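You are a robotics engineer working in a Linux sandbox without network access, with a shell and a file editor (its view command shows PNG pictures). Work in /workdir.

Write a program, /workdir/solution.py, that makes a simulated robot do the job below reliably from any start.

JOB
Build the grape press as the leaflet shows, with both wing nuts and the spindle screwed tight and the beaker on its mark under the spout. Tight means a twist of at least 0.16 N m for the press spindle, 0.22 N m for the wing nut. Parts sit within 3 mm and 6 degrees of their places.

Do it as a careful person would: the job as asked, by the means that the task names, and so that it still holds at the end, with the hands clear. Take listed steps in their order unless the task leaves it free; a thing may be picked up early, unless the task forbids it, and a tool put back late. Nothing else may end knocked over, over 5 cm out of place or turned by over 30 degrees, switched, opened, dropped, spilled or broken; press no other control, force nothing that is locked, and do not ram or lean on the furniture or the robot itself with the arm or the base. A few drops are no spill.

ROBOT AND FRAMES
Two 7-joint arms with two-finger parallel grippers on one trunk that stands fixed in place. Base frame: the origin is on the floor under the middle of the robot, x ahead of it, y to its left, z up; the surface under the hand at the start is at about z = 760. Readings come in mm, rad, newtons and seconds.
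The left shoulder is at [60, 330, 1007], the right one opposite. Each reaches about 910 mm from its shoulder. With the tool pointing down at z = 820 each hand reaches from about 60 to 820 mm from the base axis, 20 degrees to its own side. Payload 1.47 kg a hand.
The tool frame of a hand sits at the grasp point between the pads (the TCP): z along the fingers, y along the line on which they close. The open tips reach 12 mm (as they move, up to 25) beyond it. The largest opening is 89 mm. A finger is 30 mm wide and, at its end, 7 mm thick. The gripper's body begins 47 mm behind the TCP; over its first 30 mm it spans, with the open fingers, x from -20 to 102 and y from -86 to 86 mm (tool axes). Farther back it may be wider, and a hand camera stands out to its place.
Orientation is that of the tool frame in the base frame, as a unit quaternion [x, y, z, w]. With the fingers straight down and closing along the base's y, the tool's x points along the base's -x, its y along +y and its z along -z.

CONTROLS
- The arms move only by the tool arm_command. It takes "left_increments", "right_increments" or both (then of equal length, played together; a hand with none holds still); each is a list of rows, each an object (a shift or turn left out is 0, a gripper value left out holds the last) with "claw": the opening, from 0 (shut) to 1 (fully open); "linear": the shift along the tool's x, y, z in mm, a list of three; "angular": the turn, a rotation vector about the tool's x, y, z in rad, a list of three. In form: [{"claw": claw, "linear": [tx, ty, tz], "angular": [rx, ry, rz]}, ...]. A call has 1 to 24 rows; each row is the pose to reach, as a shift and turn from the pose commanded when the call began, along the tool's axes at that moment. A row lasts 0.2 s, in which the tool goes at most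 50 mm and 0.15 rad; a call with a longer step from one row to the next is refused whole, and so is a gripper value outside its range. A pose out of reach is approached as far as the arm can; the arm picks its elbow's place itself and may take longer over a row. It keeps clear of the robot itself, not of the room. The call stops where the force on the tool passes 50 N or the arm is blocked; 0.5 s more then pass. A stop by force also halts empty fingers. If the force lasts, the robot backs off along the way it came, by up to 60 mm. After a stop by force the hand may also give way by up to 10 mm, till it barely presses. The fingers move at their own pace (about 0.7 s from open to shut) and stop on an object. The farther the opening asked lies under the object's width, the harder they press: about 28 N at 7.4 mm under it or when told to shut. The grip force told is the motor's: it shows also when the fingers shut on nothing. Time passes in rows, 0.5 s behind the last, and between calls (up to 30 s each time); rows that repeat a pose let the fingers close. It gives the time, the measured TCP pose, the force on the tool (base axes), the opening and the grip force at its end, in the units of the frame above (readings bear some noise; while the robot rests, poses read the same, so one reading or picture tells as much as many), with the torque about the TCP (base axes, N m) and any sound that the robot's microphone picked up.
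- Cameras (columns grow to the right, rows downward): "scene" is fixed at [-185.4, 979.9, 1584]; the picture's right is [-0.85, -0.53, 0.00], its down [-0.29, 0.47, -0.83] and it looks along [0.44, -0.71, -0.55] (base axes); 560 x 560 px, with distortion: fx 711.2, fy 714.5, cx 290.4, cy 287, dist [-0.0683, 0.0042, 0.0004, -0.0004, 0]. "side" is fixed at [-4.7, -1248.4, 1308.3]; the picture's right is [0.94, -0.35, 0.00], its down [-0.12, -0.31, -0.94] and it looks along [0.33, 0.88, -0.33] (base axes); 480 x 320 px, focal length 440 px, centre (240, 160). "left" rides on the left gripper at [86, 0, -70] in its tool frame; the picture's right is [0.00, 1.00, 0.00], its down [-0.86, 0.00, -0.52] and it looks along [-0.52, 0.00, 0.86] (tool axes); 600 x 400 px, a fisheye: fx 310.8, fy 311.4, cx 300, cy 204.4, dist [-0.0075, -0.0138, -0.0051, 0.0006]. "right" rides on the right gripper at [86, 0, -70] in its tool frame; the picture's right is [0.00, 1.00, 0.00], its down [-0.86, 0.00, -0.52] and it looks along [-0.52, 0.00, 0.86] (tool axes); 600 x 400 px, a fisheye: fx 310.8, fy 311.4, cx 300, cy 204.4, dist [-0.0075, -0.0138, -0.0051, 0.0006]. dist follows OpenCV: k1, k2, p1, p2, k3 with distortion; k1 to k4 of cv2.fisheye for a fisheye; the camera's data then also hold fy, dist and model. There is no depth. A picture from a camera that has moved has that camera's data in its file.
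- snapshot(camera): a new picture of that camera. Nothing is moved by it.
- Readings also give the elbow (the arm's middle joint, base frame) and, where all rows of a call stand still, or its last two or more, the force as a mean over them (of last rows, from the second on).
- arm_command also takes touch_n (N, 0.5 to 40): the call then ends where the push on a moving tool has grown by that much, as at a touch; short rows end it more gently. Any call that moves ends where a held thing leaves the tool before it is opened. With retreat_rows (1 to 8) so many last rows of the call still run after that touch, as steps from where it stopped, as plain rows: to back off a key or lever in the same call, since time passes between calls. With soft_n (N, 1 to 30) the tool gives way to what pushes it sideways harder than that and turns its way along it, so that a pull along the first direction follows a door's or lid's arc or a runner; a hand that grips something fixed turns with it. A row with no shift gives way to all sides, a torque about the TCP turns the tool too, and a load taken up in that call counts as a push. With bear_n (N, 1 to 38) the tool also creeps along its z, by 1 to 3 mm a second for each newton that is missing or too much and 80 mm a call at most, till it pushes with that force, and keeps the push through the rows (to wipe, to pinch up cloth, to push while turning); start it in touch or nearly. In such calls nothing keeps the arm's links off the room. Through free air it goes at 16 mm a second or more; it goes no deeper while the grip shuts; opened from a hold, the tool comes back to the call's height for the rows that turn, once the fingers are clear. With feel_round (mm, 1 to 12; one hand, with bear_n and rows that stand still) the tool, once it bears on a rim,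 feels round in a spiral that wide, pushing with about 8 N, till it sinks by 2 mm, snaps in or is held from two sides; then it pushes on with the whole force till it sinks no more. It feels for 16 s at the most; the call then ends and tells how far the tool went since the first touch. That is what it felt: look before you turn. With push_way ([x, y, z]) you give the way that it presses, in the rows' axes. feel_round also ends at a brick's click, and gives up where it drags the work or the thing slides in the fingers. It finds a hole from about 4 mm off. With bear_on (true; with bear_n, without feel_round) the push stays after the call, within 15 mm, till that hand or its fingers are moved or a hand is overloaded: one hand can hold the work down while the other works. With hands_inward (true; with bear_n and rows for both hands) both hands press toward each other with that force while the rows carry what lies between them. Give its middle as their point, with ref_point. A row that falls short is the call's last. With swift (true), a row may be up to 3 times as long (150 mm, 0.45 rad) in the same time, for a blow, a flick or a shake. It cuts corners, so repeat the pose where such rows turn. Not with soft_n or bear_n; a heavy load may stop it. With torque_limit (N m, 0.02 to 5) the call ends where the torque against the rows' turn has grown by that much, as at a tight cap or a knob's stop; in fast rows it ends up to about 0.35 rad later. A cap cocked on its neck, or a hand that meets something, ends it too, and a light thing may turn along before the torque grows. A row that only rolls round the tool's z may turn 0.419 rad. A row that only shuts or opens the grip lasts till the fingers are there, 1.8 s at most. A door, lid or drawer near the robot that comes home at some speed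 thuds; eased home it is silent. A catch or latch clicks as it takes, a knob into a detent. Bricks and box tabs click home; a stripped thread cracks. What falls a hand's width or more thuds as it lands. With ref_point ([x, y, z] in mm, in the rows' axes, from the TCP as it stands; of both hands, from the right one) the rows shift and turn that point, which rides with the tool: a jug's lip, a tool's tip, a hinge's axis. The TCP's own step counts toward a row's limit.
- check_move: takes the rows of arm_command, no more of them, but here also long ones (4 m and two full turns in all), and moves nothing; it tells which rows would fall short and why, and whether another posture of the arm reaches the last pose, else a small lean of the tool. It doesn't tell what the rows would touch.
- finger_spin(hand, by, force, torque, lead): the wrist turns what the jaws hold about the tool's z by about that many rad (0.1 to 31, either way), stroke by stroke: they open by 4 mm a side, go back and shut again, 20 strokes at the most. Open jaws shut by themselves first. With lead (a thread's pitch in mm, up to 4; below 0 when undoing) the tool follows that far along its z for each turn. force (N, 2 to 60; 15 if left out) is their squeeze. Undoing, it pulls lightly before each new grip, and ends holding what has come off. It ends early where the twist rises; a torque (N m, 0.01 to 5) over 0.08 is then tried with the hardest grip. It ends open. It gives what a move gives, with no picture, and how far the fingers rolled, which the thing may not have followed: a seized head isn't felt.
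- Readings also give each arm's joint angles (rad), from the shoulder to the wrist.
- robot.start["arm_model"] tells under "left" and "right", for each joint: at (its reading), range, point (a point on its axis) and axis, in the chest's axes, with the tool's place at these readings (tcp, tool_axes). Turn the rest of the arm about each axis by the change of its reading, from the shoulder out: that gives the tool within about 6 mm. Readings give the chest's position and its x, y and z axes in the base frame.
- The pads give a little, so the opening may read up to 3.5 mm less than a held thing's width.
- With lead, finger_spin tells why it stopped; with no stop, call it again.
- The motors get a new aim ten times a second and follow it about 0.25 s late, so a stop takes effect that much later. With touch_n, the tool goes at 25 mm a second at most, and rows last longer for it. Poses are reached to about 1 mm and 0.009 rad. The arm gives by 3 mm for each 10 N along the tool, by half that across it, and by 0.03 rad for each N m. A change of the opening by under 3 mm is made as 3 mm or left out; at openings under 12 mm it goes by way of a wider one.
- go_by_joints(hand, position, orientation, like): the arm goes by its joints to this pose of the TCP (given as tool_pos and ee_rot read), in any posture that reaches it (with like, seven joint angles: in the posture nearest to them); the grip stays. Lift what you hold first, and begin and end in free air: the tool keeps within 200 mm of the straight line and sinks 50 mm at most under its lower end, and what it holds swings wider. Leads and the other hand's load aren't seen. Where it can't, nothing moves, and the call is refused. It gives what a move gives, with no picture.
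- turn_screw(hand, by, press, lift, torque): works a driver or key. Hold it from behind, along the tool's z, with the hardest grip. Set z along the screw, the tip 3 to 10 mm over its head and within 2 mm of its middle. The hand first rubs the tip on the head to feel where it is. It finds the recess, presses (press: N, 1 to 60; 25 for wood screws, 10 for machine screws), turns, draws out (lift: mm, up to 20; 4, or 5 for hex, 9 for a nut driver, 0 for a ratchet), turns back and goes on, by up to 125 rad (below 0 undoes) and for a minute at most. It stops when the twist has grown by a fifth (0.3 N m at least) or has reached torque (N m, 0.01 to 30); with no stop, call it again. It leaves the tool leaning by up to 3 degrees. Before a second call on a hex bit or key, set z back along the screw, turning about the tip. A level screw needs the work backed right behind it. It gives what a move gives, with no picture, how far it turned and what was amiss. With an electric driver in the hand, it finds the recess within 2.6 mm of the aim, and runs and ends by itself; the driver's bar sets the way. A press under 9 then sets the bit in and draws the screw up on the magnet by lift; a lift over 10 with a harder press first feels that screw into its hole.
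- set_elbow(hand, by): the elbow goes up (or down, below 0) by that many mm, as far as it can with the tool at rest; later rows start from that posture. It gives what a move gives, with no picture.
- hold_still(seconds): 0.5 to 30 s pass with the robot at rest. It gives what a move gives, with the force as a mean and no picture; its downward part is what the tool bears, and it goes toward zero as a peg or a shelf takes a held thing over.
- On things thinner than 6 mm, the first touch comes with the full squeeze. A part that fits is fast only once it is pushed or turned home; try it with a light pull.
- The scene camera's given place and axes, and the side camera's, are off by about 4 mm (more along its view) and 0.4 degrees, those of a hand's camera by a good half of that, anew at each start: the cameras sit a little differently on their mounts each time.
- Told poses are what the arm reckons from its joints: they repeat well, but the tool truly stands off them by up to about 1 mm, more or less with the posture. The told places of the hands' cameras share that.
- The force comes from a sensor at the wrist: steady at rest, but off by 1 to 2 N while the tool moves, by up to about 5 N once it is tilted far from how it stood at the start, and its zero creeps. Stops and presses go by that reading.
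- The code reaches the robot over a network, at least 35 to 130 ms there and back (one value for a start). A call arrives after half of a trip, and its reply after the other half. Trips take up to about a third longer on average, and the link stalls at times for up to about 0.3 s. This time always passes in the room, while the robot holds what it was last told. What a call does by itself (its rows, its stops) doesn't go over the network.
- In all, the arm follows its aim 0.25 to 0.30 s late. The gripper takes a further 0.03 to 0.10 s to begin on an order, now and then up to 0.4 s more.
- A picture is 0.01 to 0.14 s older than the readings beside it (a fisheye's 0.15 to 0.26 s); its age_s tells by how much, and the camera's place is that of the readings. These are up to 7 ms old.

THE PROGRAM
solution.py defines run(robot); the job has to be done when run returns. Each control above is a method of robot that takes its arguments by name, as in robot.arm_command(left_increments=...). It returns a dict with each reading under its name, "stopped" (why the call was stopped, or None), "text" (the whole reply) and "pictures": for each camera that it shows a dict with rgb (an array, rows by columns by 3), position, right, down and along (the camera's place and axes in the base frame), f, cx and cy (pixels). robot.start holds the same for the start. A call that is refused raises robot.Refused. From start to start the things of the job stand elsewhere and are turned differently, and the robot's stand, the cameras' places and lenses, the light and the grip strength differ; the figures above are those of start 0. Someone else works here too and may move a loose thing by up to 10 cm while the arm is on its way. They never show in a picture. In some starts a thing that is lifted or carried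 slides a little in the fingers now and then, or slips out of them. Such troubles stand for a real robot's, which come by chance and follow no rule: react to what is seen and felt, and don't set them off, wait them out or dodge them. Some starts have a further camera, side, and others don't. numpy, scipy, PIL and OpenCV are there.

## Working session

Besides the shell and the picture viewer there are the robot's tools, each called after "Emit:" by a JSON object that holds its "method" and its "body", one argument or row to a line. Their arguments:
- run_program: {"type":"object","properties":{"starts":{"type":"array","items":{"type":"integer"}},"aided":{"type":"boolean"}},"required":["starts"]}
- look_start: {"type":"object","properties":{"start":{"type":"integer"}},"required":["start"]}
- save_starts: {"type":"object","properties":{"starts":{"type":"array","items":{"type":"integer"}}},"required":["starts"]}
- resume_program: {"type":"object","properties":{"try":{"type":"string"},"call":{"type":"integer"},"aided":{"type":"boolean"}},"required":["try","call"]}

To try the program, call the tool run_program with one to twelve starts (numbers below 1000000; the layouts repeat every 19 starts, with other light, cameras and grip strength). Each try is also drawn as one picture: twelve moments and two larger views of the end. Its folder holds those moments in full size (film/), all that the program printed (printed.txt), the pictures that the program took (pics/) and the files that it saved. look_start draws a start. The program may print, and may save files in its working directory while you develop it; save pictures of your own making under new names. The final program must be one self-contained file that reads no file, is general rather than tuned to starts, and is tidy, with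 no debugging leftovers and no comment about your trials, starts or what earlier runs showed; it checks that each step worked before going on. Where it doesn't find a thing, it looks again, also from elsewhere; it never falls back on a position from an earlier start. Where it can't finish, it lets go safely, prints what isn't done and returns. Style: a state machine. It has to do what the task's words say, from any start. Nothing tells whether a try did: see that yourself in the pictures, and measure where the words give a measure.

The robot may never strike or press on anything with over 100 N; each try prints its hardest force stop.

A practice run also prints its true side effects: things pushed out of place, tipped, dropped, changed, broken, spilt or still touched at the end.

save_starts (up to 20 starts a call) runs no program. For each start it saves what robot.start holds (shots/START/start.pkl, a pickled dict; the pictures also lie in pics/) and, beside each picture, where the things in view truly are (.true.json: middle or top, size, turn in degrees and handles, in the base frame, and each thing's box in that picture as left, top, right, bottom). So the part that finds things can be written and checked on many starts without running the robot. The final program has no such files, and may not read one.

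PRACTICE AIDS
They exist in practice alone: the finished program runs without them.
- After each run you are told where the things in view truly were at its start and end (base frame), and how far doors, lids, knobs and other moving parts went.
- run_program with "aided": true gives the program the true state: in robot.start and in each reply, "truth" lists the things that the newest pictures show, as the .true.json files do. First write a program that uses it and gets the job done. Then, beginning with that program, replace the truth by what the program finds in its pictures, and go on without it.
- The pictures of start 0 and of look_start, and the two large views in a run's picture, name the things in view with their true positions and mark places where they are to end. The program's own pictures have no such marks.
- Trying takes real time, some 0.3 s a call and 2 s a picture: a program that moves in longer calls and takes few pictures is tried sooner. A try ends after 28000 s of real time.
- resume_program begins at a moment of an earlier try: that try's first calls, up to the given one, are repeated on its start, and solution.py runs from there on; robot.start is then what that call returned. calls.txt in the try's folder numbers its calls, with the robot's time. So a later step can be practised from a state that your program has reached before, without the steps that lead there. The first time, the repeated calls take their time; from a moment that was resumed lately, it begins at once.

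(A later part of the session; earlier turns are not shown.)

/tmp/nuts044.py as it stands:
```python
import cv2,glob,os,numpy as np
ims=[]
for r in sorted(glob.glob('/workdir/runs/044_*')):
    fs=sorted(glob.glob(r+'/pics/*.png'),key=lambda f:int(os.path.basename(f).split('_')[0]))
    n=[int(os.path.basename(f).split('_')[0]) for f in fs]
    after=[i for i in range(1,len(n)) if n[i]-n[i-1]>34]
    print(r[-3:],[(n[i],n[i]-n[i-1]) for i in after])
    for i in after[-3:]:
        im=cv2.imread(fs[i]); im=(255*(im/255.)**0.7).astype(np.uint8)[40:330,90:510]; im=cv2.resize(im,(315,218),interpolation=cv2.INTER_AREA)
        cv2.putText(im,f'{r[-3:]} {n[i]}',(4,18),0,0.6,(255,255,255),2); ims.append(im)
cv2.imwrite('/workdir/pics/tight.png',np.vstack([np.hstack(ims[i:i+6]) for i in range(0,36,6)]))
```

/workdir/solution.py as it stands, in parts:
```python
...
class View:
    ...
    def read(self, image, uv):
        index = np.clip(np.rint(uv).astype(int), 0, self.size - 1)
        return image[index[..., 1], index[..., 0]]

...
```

Emit:
{"method": "run_program", "body": {
  "starts": [177,178,179,181,182,183,184,189]
}}

```text
start 177: the program ran to its end; ended at 1507 s after 863 calls; force stops 0; side effects: none; picture: runs/046_start177/film.png
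truly, at the start (base frame, mm): grape press base middle [485.0, -52.0, 862.0], turned -91.0 degrees; oak stave middle [378.0, 324.0, 808.0], turned -90.0 degrees; oak stave middle [378.0, 272.0, 808.0], turned -90.0 degrees; oak stave middle [378.0, 220.0, 808.0], turned -90.0 degrees; oak stave middle [378.0, 168.0, 808.0], turned -90.0 degrees; oak stave middle [378.0, 116.0, 808.0], turned -90.0 degrees; oak stave middle [433.0, 324.0, 808.0], turned -90.0 degrees; oak stave middle [433.0, 272.0, 808.0], turned -90.0 degrees; oak stave middle [433.0, 220.0, 808.0], turned -90.0 degrees; oak stave middle [433.0, 168.0, 808.0], turned -90.0 degrees; oak stave middle [433.0, 116.0, 808.0], turned -90.0 degrees; pressing plunger middle [622.0, 332.0, 808.0], turned 174.0 degrees; press yoke middle [493.0, 220.0, 779.0], turned -90.0 degrees; lower hoop middle [425.0, -322.0, 778.0], turned -90.0 degrees; top ring middle [581.0, -322.0, 779.0], turned -90.0 degrees; juice beaker middle [588.0, -461.0, 790.0], turned -90.0 degrees
truly, at the end (base frame, mm): grape press base middle [485.0, -52.0, 862.0], turned -91.0 degrees; oak stave middle [459.0, -52.0, 856.0], turned 89.0 degrees; oak stave middle [470.0, -19.0, 856.0], turned -127.0 degrees; oak stave middle [498.0, 1.0, 856.0], turned 17.0 degrees; oak stave middle [533.0, 1.0, 856.0], turned -19.0 degrees; oak stave middle [560.0, -20.0, 856.0], turned -55.0 degrees; oak stave middle [469.0, -85.0, 856.0], turned 125.0 degrees; oak stave middle [497.0, -105.0, 856.0], turned 161.0 degrees; oak stave middle [531.0, -106.0, 856.0], turned 17.0 degrees; oak stave middle [559.0, -87.0, 856.0], turned 53.0 degrees; oak stave middle [571.0, -53.0, 856.0], turned -91.0 degrees; pressing plunger middle [514.0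, -52.0, 872.0], turned 169.0 degrees; press yoke middle [514.0, -53.0, 941.0], turned -91.0 degrees; lower hoop middle [515.0, -52.0, 842.0], turned 179.0 degrees; top ring middle [514.0, -52.0, 887.0], turned 180.0 degrees; juice beaker middle [398.0, -50.0, 790.0], turned 105.0 degrees
spindle, transport: the left arm was stopped on its way
beaker, transport: the right arm was stopped on its way
The grape press is built.

start 178: the program ran to its end; ended at 1474 s after 851 calls; force stops 0; side effects: none; picture: runs/046_start178/film.png
truly, at the start (base frame, mm): grape press base middle [450.0, -28.0, 862.0], turned -87.0 degrees; oak stave middle [328.0, 374.0, 808.0], turned -90.0 degrees; oak stave middle [328.0, 322.0, 808.0], turned -90.0 degrees; oak stave middle [328.0, 270.0, 808.0], turned -90.0 degrees; oak stave middle [328.0, 218.0, 808.0], turned -90.0 degrees; oak stave middle [328.0, 166.0, 808.0], turned -90.0 degrees; oak stave middle [383.0, 374.0, 808.0], turned -90.0 degrees; oak stave middle [383.0, 322.0, 808.0], turned -90.0 degrees; oak stave middle [383.0, 270.0, 808.0], turned -90.0 degrees; oak stave middle [383.0, 218.0, 808.0], turned -90.0 degrees; oak stave middle [383.0, 166.0, 808.0], turned -90.0 degrees; pressing plunger middle [543.0, 340.0, 808.0], turned -90.0 degrees; press yoke middle [443.0, 270.0, 779.0], turned -90.0 degrees; lower hoop middle [375.0, -272.0, 778.0], turned -90.0 degrees; top ring middle [531.0, -272.0, 779.0], turned -90.0 degrees; juice beaker middle [537.0, -428.0, 790.0], turned 22.0 degrees
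truly, at the end (base frame, mm): grape press base middle [450.0, -29.0, 862.0], turned -87.0 degrees; oak stave middle [424.0, -30.0, 856.0], turned -87.0 degrees; oak stave middle [433.0, 4.0, 856.0], turned -123.0 degrees; oak stave middle [460.0, 26.0, 856.0], turned 21.0 degrees; oak stave middle [494.0, 28.0, 856.0], turned -15.0 degrees; oak stave middle [523.0, 9.0, 856.0], turned -51.0 degrees; oak stave middle [436.0, -62.0, 856.0], turned -51.0 degrees; oak stave middle [465.0, -81.0, 856.0], turned 165.0 degrees; oak stave middle [500.0, -79.0, 856.0], turned 21.0 degrees; oak stave middle [527.0, -58.0, 856.0], turned 57.0 degrees; oak stave middle [536.0, -23.0, 856.0], turned -87.0 degrees; pressing plunger middle [480.0, -27.0, 872.0], turned -80.0 degrees; press yoke middle [480.0, -28.0, 941.0], turned -87.0 degrees; lower hoop middle [481.0, -26.0, 842.0], turned -177.0 degrees; top ring middle [480.0, -27.0, 887.0], turned -178.0 degrees; juice beaker middle [362.0, -33.0, 790.0], turned -66.0 degrees
The grape press is built.

start 179: the program ran to its end; ended at 1319 s after 753 calls; force stops 0; side effects: none; picture: runs/046_start179/film.png
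truly, at the start (base frame, mm): grape press base middle [513.0, -178.0, 862.0], turned -94.0 degrees; oak stave middle [378.0, 224.0, 808.0], turned -90.0 degrees; oak stave middle [378.0, 172.0, 808.0], turned -90.0 degrees; oak stave middle [378.0, 120.0, 808.0], turned -90.0 degrees; oak stave middle [378.0, 68.0, 808.0], turned -90.0 degrees; oak stave middle [378.0, 16.0, 808.0], turned -90.0 degrees; oak stave middle [433.0, 224.0, 808.0], turned -90.0 degrees; oak stave middle [433.0, 172.0, 808.0], turned -90.0 degrees; oak stave middle [433.0, 120.0, 808.0], turned -90.0 degrees; oak stave middle [433.0, 68.0, 808.0], turned -90.0 degrees; oak stave middle [433.0, 16.0, 808.0], turned -90.0 degrees; pressing plunger middle [593.0, 190.0, 808.0], turned -90.0 degrees; press yoke middle [493.0, 120.0, 779.0], turned -90.0 degrees; lower hoop middle [425.0, -422.0, 778.0], turned -90.0 degrees; top ring middle [581.0, -422.0, 779.0], turned -90.0 degrees; juice beaker middle [588.0, -561.0, 790.0], turned -90.0 degrees
truly, at the end (base frame, mm): grape press base middle [512.0, -179.0, 862.0], turned -94.0 degrees; oak stave middle [486.0, -177.0, 856.0], turned 86.0 degrees; oak stave middle [500.0, -145.0, 856.0], turned -131.0 degrees; oak stave middle [529.0, -127.0, 856.0], turned 14.0 degrees; oak stave middle [564.0, -129.0, 856.0], turned -22.0 degrees; oak stave middle [590.0, -151.0, 856.0], turned -59.0 degrees; oak stave middle [494.0, -210.0, 856.0], turned 121.0 degrees; oak stave middle [521.0, -233.0, 856.0], turned 157.0 degrees; oak stave middle [555.0, -235.0, 856.0], turned 13.0 degrees; oak stave middle [585.0, -218.0, 856.0], turned 50.0 degrees; oak stave middle [598.0, -186.0, 856.0], turned -94.0 degrees; pressing plunger middle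 [543.0, -181.0, 872.0], turned 82.0 degrees; press yoke middle [542.0, -182.0, 941.0], turned -95.0 degrees; lower hoop middle [542.0, -181.0, 842.0], turned -5.0 degrees; top ring middle [542.0, -182.0, 887.0], turned 175.0 degrees; juice beaker middle [425.0, -172.0, 790.0], turned 162.0 degrees
The grape press is built.

start 181: the program ran to its end; ended at 1537 s after 853 calls; force stops 0; side effects: none; picture: runs/046_start181/film.png
truly, at the start (base frame, mm): grape press base middle [446.0, -164.0, 862.0], turned -89.0 degrees; oak stave middle [327.0, 223.0, 808.0], turned -90.0 degrees; oak stave middle [327.0, 171.0, 808.0], turned -90.0 degrees; oak stave middle [328.0, 119.0, 808.0], turned -90.0 degrees; oak stave middle [328.0, 67.0, 808.0], turned -90.0 degrees; oak stave middle [328.0, 15.0, 808.0], turned -90.0 degrees; oak stave middle [382.0, 223.0, 808.0], turned -90.0 degrees; oak stave middle [382.0, 171.0, 808.0], turned -90.0 degrees; oak stave middle [383.0, 119.0, 808.0], turned -90.0 degrees; oak stave middle [383.0, 67.0, 808.0], turned -90.0 degrees; oak stave middle [383.0, 15.0, 808.0], turned -90.0 degrees; pressing plunger middle [557.0, 172.0, 808.0], turned 147.0 degrees; press yoke middle [443.0, 119.0, 779.0], turned -90.0 degrees; lower hoop middle [374.0, -425.0, 778.0], turned -89.0 degrees; top ring middle [530.0, -421.0, 779.0], turned -89.0 degrees; juice beaker middle [476.0, -549.0, 790.0], turned -3.0 degrees
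truly, at the end (base frame, mm): grape press base middle [448.0, -163.0, 862.0], turned -89.0 degrees; oak stave middle [422.0, -164.0, 856.0], turned 91.0 degrees; oak stave middle [432.0, -131.0, 856.0], turned -125.0 degrees; oak stave middle [459.0, -110.0, 856.0], turned 19.0 degrees; oak stave middle [494.0, -109.0, 856.0], turned -17.0 degrees; oak stave middle [522.0, -129.0, 856.0], turned -53.0 degrees; oak stave middle [433.0, -197.0, 856.0], turned 126.0 degrees; oak stave middle [461.0, -217.0, 856.0], turned 163.0 degrees; oak stave middle [496.0, -215.0, 856.0], turned 19.0 degrees; oak stave middle [523.0, -195.0, 856.0], turned 55.0 degrees; oak stave middle [533.0, -162.0, 856.0], turned -89.0 degrees; pressing plunger middle [478.0, -163.0, 872.0], turned 144.0 degrees; press yoke middle [478.0, -163.0, 941.0], turned -89.0 degrees; lower hoop middle [479.0, -163.0, 842.0], turned -179.0 degrees; top ring middle [478.0, -162.0, 887.0], turned -179.0 degrees; juice beaker middle [360.0, -164.0, 790.0], turned 59.0 degrees
beaker, align: it has shifted in the fingers
The grape press is built.

start 182: the program ran to its end; ended at 1560 s after 922 calls; force stops 0; side effects: none; picture: runs/046_start182/film.png
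truly, at the start (base frame, mm): grape press base middle [523.0, -120.0, 862.0], turned -90.0 degrees; oak stave middle [378.0, 274.0, 808.0], turned -90.0 degrees; oak stave middle [378.0, 222.0, 808.0], turned -90.0 degrees; oak stave middle [378.0, 170.0, 808.0], turned -90.0 degrees; oak stave middle [378.0, 118.0, 808.0], turned -90.0 degrees; oak stave middle [378.0, 66.0, 808.0], turned -90.0 degrees; oak stave middle [433.0, 274.0, 808.0], turned -90.0 degrees; oak stave middle [433.0, 222.0, 808.0], turned -90.0 degrees; oak stave middle [433.0, 170.0, 808.0], turned -90.0 degrees; oak stave middle [433.0, 118.0, 808.0], turned -90.0 degrees; oak stave middle [433.0, 66.0, 808.0], turned -90.0 degrees; pressing plunger middle [593.0, 240.0, 808.0], turned -90.0 degrees; press yoke middle [473.0, 126.0, 779.0], turned -94.0 degrees; lower hoop middle [386.0, -361.0, 778.0], turned -12.0 degrees; top ring middle [579.0, -395.0, 779.0], turned -93.0 degrees; juice beaker middle [614.0, -565.0, 783.0], turned -69.0 degrees
truly, at the end (base frame, mm): grape press base middle [524.0, -121.0, 862.0], turned -90.0 degrees; oak stave middle [498.0, -120.0, 856.0], turned 90.0 degrees; oak stave middle [509.0, -88.0, 856.0], turned -126.0 degrees; oak stave middle [537.0, -67.0, 856.0], turned 18.0 degrees; oak stave middle [571.0, -67.0, 856.0], turned -18.0 degrees; oak stave middle [599.0, -88.0, 856.0], turned -54.0 degrees; oak stave middle [508.0, -153.0, 856.0], turned 126.0 degrees; oak stave middle [536.0, -173.0, 856.0], turned 162.0 degrees; oak stave middle [571.0, -174.0, 856.0], turned 18.0 degrees; oak stave middle [599.0, -154.0, 856.0], turned 54.0 degrees; oak stave middle [610.0, -120.0, 856.0], turned -90.0 degrees; pressing plunger middle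 [554.0, -121.0, 872.0], turned -49.0 degrees; press yoke middle [554.0, -120.0, 941.0], turned 90.0 degrees; lower hoop middle [554.0, -121.0, 842.0], turned -180.0 degrees; top ring middle [555.0, -121.0, 887.0], turned -1.0 degrees; juice beaker middle [435.0, -120.0, 790.0], turned 35.0 degrees
top ring, transport: the right arm was stopped on its way
wing nut, transport: the right arm was stopped on its way
wing nut, transport: the right arm was stopped on its way
spindle, approach: it is not where it was
The grape press is built.

start 183: the program ran to its end; ended at 1562 s after 926 calls; force stops 0; side effects: none; picture: runs/046_start183/film.png
truly, at the start (base frame, mm): grape press base middle [480.0, -205.0, 862.0], turned -92.0 degrees; oak stave middle [378.0, 174.0, 808.0], turned -90.0 degrees; oak stave middle [378.0, 122.0, 808.0], turned -90.0 degrees; oak stave middle [378.0, 70.0, 808.0], turned -90.0 degrees; oak stave middle [378.0, 18.0, 808.0], turned -90.0 degrees; oak stave middle [378.0, -34.0, 808.0], turned -90.0 degrees; oak stave middle [433.0, 174.0, 808.0], turned -90.0 degrees; oak stave middle [433.0, 122.0, 808.0], turned -90.0 degrees; oak stave middle [433.0, 70.0, 808.0], turned -90.0 degrees; oak stave middle [433.0, 18.0, 808.0], turned -90.0 degrees; oak stave middle [433.0, -34.0, 808.0], turned -90.0 degrees; pressing plunger middle [593.0, 112.0, 808.0], turned -15.0 degrees; press yoke middle [493.0, 70.0, 779.0], turned -90.0 degrees; lower hoop middle [425.0, -472.0, 778.0], turned -90.0 degrees; top ring middle [581.0, -472.0, 779.0], turned -90.0 degrees; juice beaker middle [533.0, -659.0, 784.0], turned -6.0 degrees
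truly, at the end (base frame, mm): grape press base middle [480.0, -205.0, 862.0], turned -92.0 degrees; oak stave middle [455.0, -204.0, 856.0], turned 88.0 degrees; oak stave middle [467.0, -171.0, 856.0], turned -128.0 degrees; oak stave middle [495.0, -152.0, 856.0], turned 16.0 degrees; oak stave middle [529.0, -153.0, 856.0], turned -20.0 degrees; oak stave middle [557.0, -175.0, 856.0], turned -56.0 degrees; oak stave middle [464.0, -237.0, 856.0], turned 124.0 degrees; oak stave middle [492.0, -258.0, 856.0], turned 160.0 degrees; oak stave middle [526.0, -259.0, 856.0], turned 16.0 degrees; oak stave middle [554.0, -240.0, 856.0], turned 52.0 degrees; oak stave middle [566.0, -207.0, 856.0], turned -92.0 degrees; pressing plunger middle [510.0, -206.0, 872.0], turned -64.0 degrees; press yoke middle [511.0, -206.0, 941.0], turned -92.0 degrees; lower hoop middle [511.0, -206.0, 842.0], turned -2.0 degrees; top ring middle [511.0, -207.0, 887.0], turned 177.0 degrees; juice beaker middle [393.0, -201.0, 790.0], turned 64.0 degrees
plunger, approach: it is not where it was
spindle, approach: it is not where it was
The grape press is built.

start 184: the program ran to its end; ended at 1254 s after 736 calls; force stops 0; side effects: none; picture: runs/046_start184/film.png
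truly, at the start (base frame, mm): grape press base middle [423.0, -120.0, 862.0], turned -90.0 degrees; oak stave middle [278.0, 274.0, 808.0], turned -90.0 degrees; oak stave middle [278.0, 222.0, 808.0], turned -90.0 degrees; oak stave middle [278.0, 170.0, 808.0], turned -90.0 degrees; oak stave middle [278.0, 118.0, 808.0], turned -90.0 degrees; oak stave middle [278.0, 66.0, 808.0], turned -90.0 degrees; oak stave middle [333.0, 274.0, 808.0], turned -90.0 degrees; oak stave middle [333.0, 222.0, 808.0], turned -90.0 degrees; oak stave middle [333.0, 170.0, 808.0], turned -90.0 degrees; oak stave middle [333.0, 118.0, 808.0], turned -90.0 degrees; oak stave middle [333.0, 66.0, 808.0], turned -90.0 degrees; pressing plunger middle [493.0, 240.0, 808.0], turned -90.0 degrees; press yoke middle [393.0, 170.0, 779.0], turned -90.0 degrees; lower hoop middle [325.0, -372.0, 778.0], turned -90.0 degrees; top ring middle [481.0, -372.0, 779.0], turned -90.0 degrees; juice beaker middle [488.0, -511.0, 790.0], turned -90.0 degrees
truly, at the end (base frame, mm): grape press base middle [423.0, -120.0, 862.0], turned -90.0 degrees; oak stave middle [397.0, -120.0, 856.0], turned 90.0 degrees; oak stave middle [408.0, -86.0, 856.0], turned -126.0 degrees; oak stave middle [435.0, -67.0, 856.0], turned 18.0 degrees; oak stave middle [471.0, -66.0, 856.0], turned -18.0 degrees; oak stave middle [498.0, -86.0, 856.0], turned -54.0 degrees; oak stave middle [408.0, -153.0, 856.0], turned 126.0 degrees; oak stave middle [436.0, -173.0, 856.0], turned 162.0 degrees; oak stave middle [471.0, -172.0, 856.0], turned 18.0 degrees; oak stave middle [498.0, -152.0, 856.0], turned 54.0 degrees; oak stave middle [509.0, -119.0, 856.0], turned -90.0 degrees; pressing plunger middle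 [453.0, -119.0, 872.0], turned -98.0 degrees; press yoke middle [452.0, -120.0, 941.0], turned -90.0 degrees; lower hoop middle [453.0, -121.0, 842.0], turned 0.0 degrees; top ring middle [452.0, -119.0, 887.0], turned 180.0 degrees; juice beaker middle [337.0, -119.0, 790.0], turned -146.0 degrees
The grape press is built.

start 189: the program ran to its end; ended at 1451 s after 828 calls; force stops 0; side effects: none; picture: runs/046_start189/film.png
truly, at the start (base frame, mm): grape press base middle [460.0, -238.0, 862.0], turned -91.0 degrees; oak stave middle [325.0, 173.0, 808.0], turned -90.0 degrees; oak stave middle [325.0, 121.0, 808.0], turned -90.0 degrees; oak stave middle [324.0, 69.0, 808.0], turned -90.0 degrees; oak stave middle [324.0, 17.0, 808.0], turned -90.0 degrees; oak stave middle [324.0, -35.0, 808.0], turned -90.0 degrees; oak stave middle [380.0, 173.0, 808.0], turned -90.0 degrees; oak stave middle [380.0, 121.0, 808.0], turned -90.0 degrees; oak stave middle [379.0, 69.0, 808.0], turned -90.0 degrees; oak stave middle [379.0, 17.0, 808.0], turned -90.0 degrees; oak stave middle [379.0, -35.0, 808.0], turned -90.0 degrees; pressing plunger middle [540.0, 138.0, 808.0], turned -90.0 degrees; press yoke middle [439.0, 68.0, 779.0], turned -90.0 degrees; lower hoop middle [375.0, -472.0, 778.0], turned -90.0 degrees; top ring middle [531.0, -472.0, 779.0], turned -90.0 degrees; juice beaker middle [497.0, -663.0, 783.0], turned -14.0 degrees
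truly, at the end (base frame, mm): grape press base middle [461.0, -238.0, 862.0], turned -92.0 degrees; oak stave middle [435.0, -238.0, 856.0], turned 88.0 degrees; oak stave middle [447.0, -205.0, 856.0], turned -128.0 degrees; oak stave middle [475.0, -185.0, 856.0], turned 17.0 degrees; oak stave middle [509.0, -186.0, 856.0], turned -19.0 degrees; oak stave middle [537.0, -207.0, 856.0], turned -56.0 degrees; oak stave middle [445.0, -271.0, 856.0], turned 124.0 degrees; oak stave middle [473.0, -292.0, 856.0], turned 160.0 degrees; oak stave middle [507.0, -293.0, 856.0], turned 16.0 degrees; oak stave middle [535.0, -273.0, 856.0], turned 52.0 degrees; oak stave middle [547.0, -241.0, 856.0], turned -92.0 degrees; pressing plunger middle [492.0, -239.0, 872.0], turned -34.0 degrees; press yoke middle [492.0, -239.0, 941.0], turned -92.0 degrees; lower hoop middle [492.0, -240.0, 842.0], turned 178.0 degrees; top ring middle [493.0, -240.0, 887.0], turned 178.0 degrees; juice beaker middle [373.0, -235.0, 790.0], turned 47.0 degrees
The grape press is built.
```

```bash
cd /workdir; cat > /tmp/m046.py <<'EOF'
s=open('/tmp/m044.py').read()
new='''R={
177:([(459,-52),(470,-19),(498,1),(533,1),(560,-20),(469,-85),(497,-105),(531,-106),(559,-87),(571,-53)],(514,-52),(514,-53),(515,-52),(514,-52),(398,-50)),
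178:([(424,-30),(433,4),(460,26),(494,28),(523,9),(436,-62),(465,-81),(500,-79),(527,-58),(536,-23)],(480,-27),(480,-28),(481,-26),(480,-27),(362,-33)),
179:([(486,-177),(500,-145),(529,-127),(564,-129),(590,-151),(494,-210),(521,-233),(555,-235),(585,-218),(598,-186)],(543,-181),(542,-182),(542,-181),(542,-182),(425,-172)),
181:([(422,-164),(432,-131),(459,-110),(494,-109),(522,-129),(433,-197),(461,-217),(496,-215),(523,-195),(533,-162)],(478,-163),(478,-163),(479,-163),(478,-162),(360,-164)),
182:([(498,-120),(509,-88),(537,-67),(571,-67),(599,-88),(508,-153),(536,-173),(571,-174),(599,-154),(610,-120)],(554,-121),(554,-120),(554,-121),(555,-121),(435,-120)),
183:([(455,-204),(467,-171),(495,-152),(529,-153),(557,-175),(464,-237),(492,-258),(526,-259),(554,-240),(566,-207)],(510,-206),(511,-206),(511,-206),(511,-207),(393,-201)),
184:([(397,-120),(408,-86),(435,-67),(471,-66),(498,-86),(408,-153),(436,-173),(471,-172),(498,-152),(509,-119)],(453,-119),(452,-120),(453,-121),(452,-119),(337,-119)),
189:([(435,-238),(447,-205),(475,-185),(509,-186),(537,-207),(445,-271),(473,-292),(507,-293),(535,-273),(547,-241)],(492,-239),(492,-239),(492,-240),(493,-240),(373,-235)),
}
'''
exec(s[:s.index('R={')]+new+s[s.index('for s,'):])
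EOF
python3 /tmp/m046.py; sed 's/044_/046_/; s/range(0,36,6)/range(0,24,6)/' /tmp/nuts044.py > /tmp/nuts046.py; python3 /tmp/nuts046.py
echo; for k in "transport:\|left the fingers" "shifted in the fingers" "not where it was"; do echo "$k: $(cat runs/04[46]_*/printed.txt | grep -c "$k") events in $(grep -l "$k" runs/04[46]_*/printed.txt | wc -l) tries"; done
cat runs/04[46]_*/printed.txt | sort | uniq -c
for r in runs/04[46]_*; do cmp -s $r/solution.py solution.py || echo "differs $r"; done
python3 /tmp/lint.py; grep -n "open(\|pickle\|truth\|^import\|^from\|print(" solution.py; grep -n "#" solution.py | grep -v "# -----"
```

```text
177 yaw -90.8 staves 1.1 plunger 0.9 yoke 0.9 hoop 0.6 ring 0.9 beaker 1.6
178 yaw -86.9 staves 1.0 plunger 0.4 yoke 1.4 hoop 1.3 ring 0.4 beaker 0.1
179 yaw -94.5 staves 0.9 plunger 0.8 yoke 0.9 hoop 0.2 ring 0.9 beaker 0.5
181 yaw -88.9 staves 0.8 plunger 0.5 yoke 0.5 hoop 1.5 ring 1.0 beaker 1.3
182 yaw -90.3 staves 0.8 plunger 0.6 yoke 0.4 hoop 0.6 ring 1.3 beaker 0.8
183 yaw -91.9 staves 0.8 plunger 0.6 yoke 0.6 hoop 0.6 ring 1.5 beaker 0.8
184 yaw -89.7 staves 0.9 plunger 0.4 yoke 1.3 hoop 1.6 ring 1.2 beaker 2.2
189 yaw -91.3 staves 0.6 plunger 1.0 yoke 1.0 hoop 1.3 ring 2.2 beaker 1.4
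177 [(582, 70), (742, 73), (861, 56)]
178 [(644, 80), (786, 81), (873, 58)]
179 [(540, 82), (704, 74), (787, 56)]
181 [(586, 75), (754, 74), (840, 51)]
182 [(635, 75), (862, 68), (960, 54)]
183 [(620, 84), (852, 81), (956, 55)]
184 [(545, 78), (679, 71), (763, 58)]
189 [(587, 73), (765, 82), (853, 55)]

transport:\|left the fingers: 16 events in 9 tries
shifted in the fingers: 5 events in 4 tries
not where it was: 11 events in 9 tries
     20 The grape press is built.
      1 beaker, align: it has shifted in the fingers
      1 beaker, approach: it is not where it was
      2 beaker, transport: the right arm was stopped on its way
      1 lower hoop, approach: the left arm was stopped on its way
      1 lower hoop, transport: the right arm was stopped on its way
      1 plunger, align: it has shifted in the fingers
      1 plunger, approach: it is not where it was
      6 spindle, approach: it is not where it was
      1 spindle, transport: the left arm was stopped on its way
      1 spindle, transport: the right arm was stopped on its way
      2 stave, align: it has shifted in the fingers
      2 stave, transport: the right arm was stopped on its way
      1 top ring, align: it has shifted in the fingers
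      1 top ring, approach: it is not where it was
      2 top ring, transport: the right arm was stopped on its way
      2 wing nut, align: it has left the fingers
      2 wing nut, approach: it is not where it was
      5 wing nut, transport: the right arm was stopped on its way
undefined []
unused []
unread attrs []
5:import contextlib
6:import copy
7:import functools
8:import itertools
9:import math
11:import cv2
12:import numpy as np
13:from scipy import sparse
14:from scipy.spatial import ConvexHull
15:from scipy.spatial.transform import Rotation
1978:                print(f'{self.step.kind.name}, {state.__name__}: {trouble}')
2458:            print('Not done:', ', '.join(step.kind.name for step in self.todo if step is not TRIAL))
2460:            print('The grape press is built.')
1172:# The poses on the rack of a stave that has tipped over in its rail.
1647:    YOKE: [(np.eye(4), spins(2)), (turn(EY * 0.82), spins(2))],  # Let go on an edge, it tips onto its broad face.
1773:# The yoke's two faces look alike, but its thread takes the spindle only from the top. This step tries that.
2002:    # -- finding things
2094:    # -- from one step to the next
2168:    # -- taking a part to its place
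2323:    # -- screwing
2414:    # -- when something goes wrong, and the end
```

View /workdir/pics/tight.png

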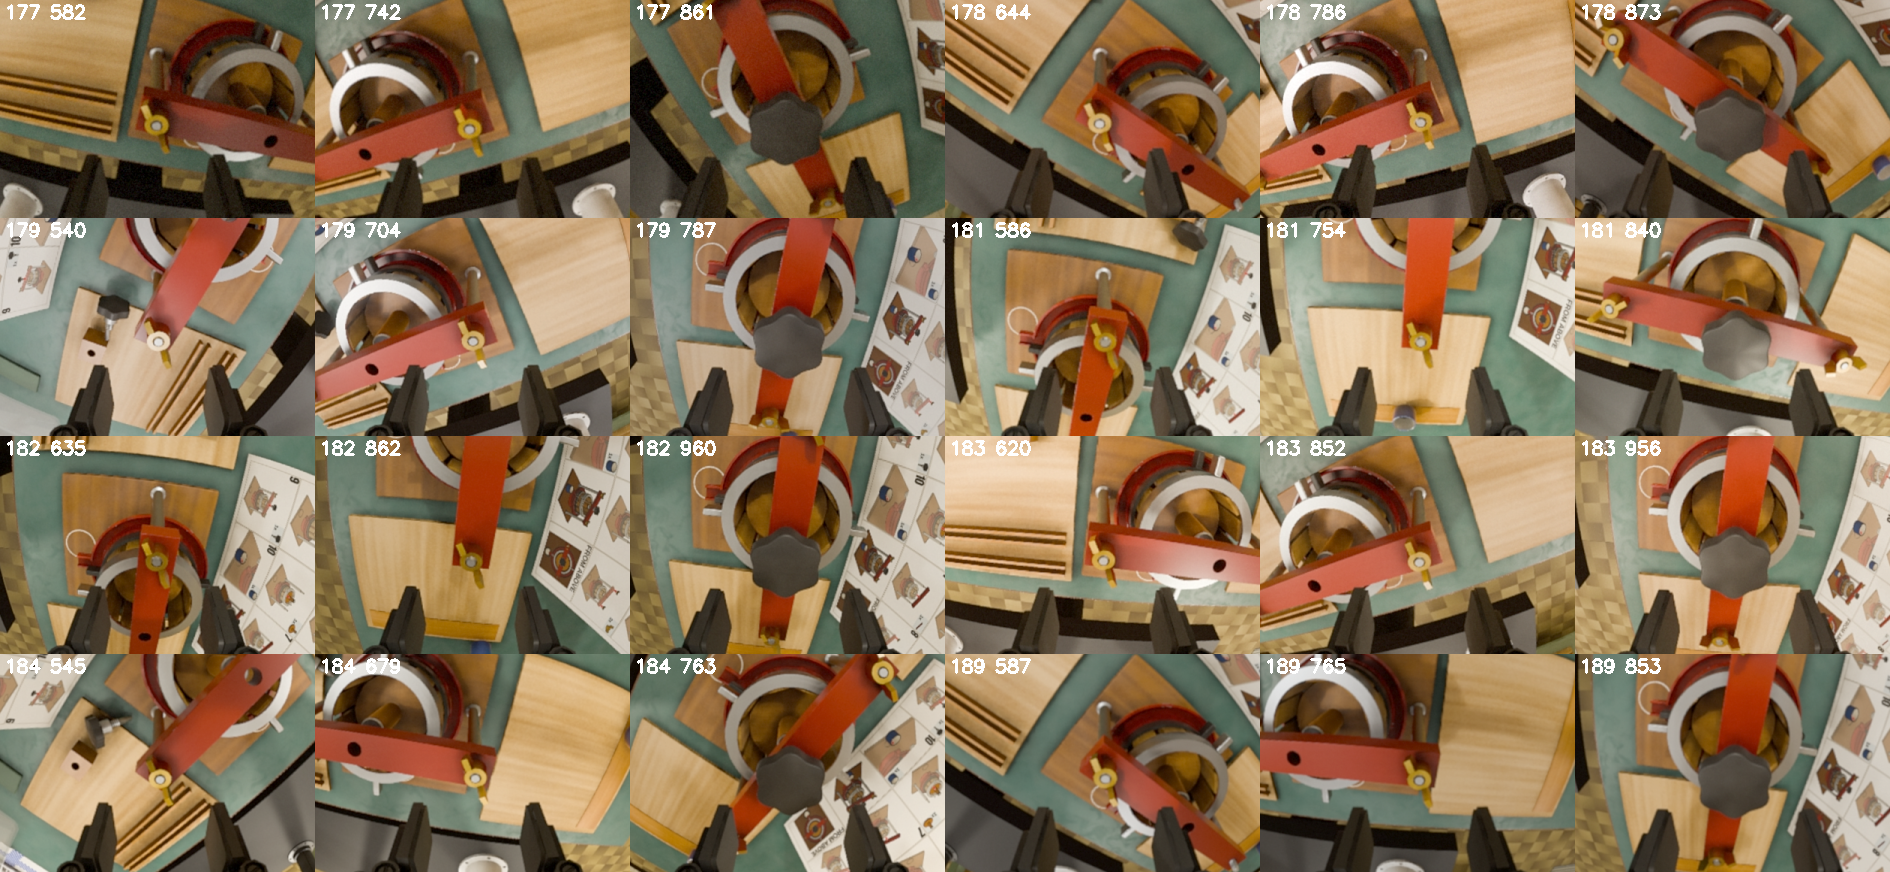

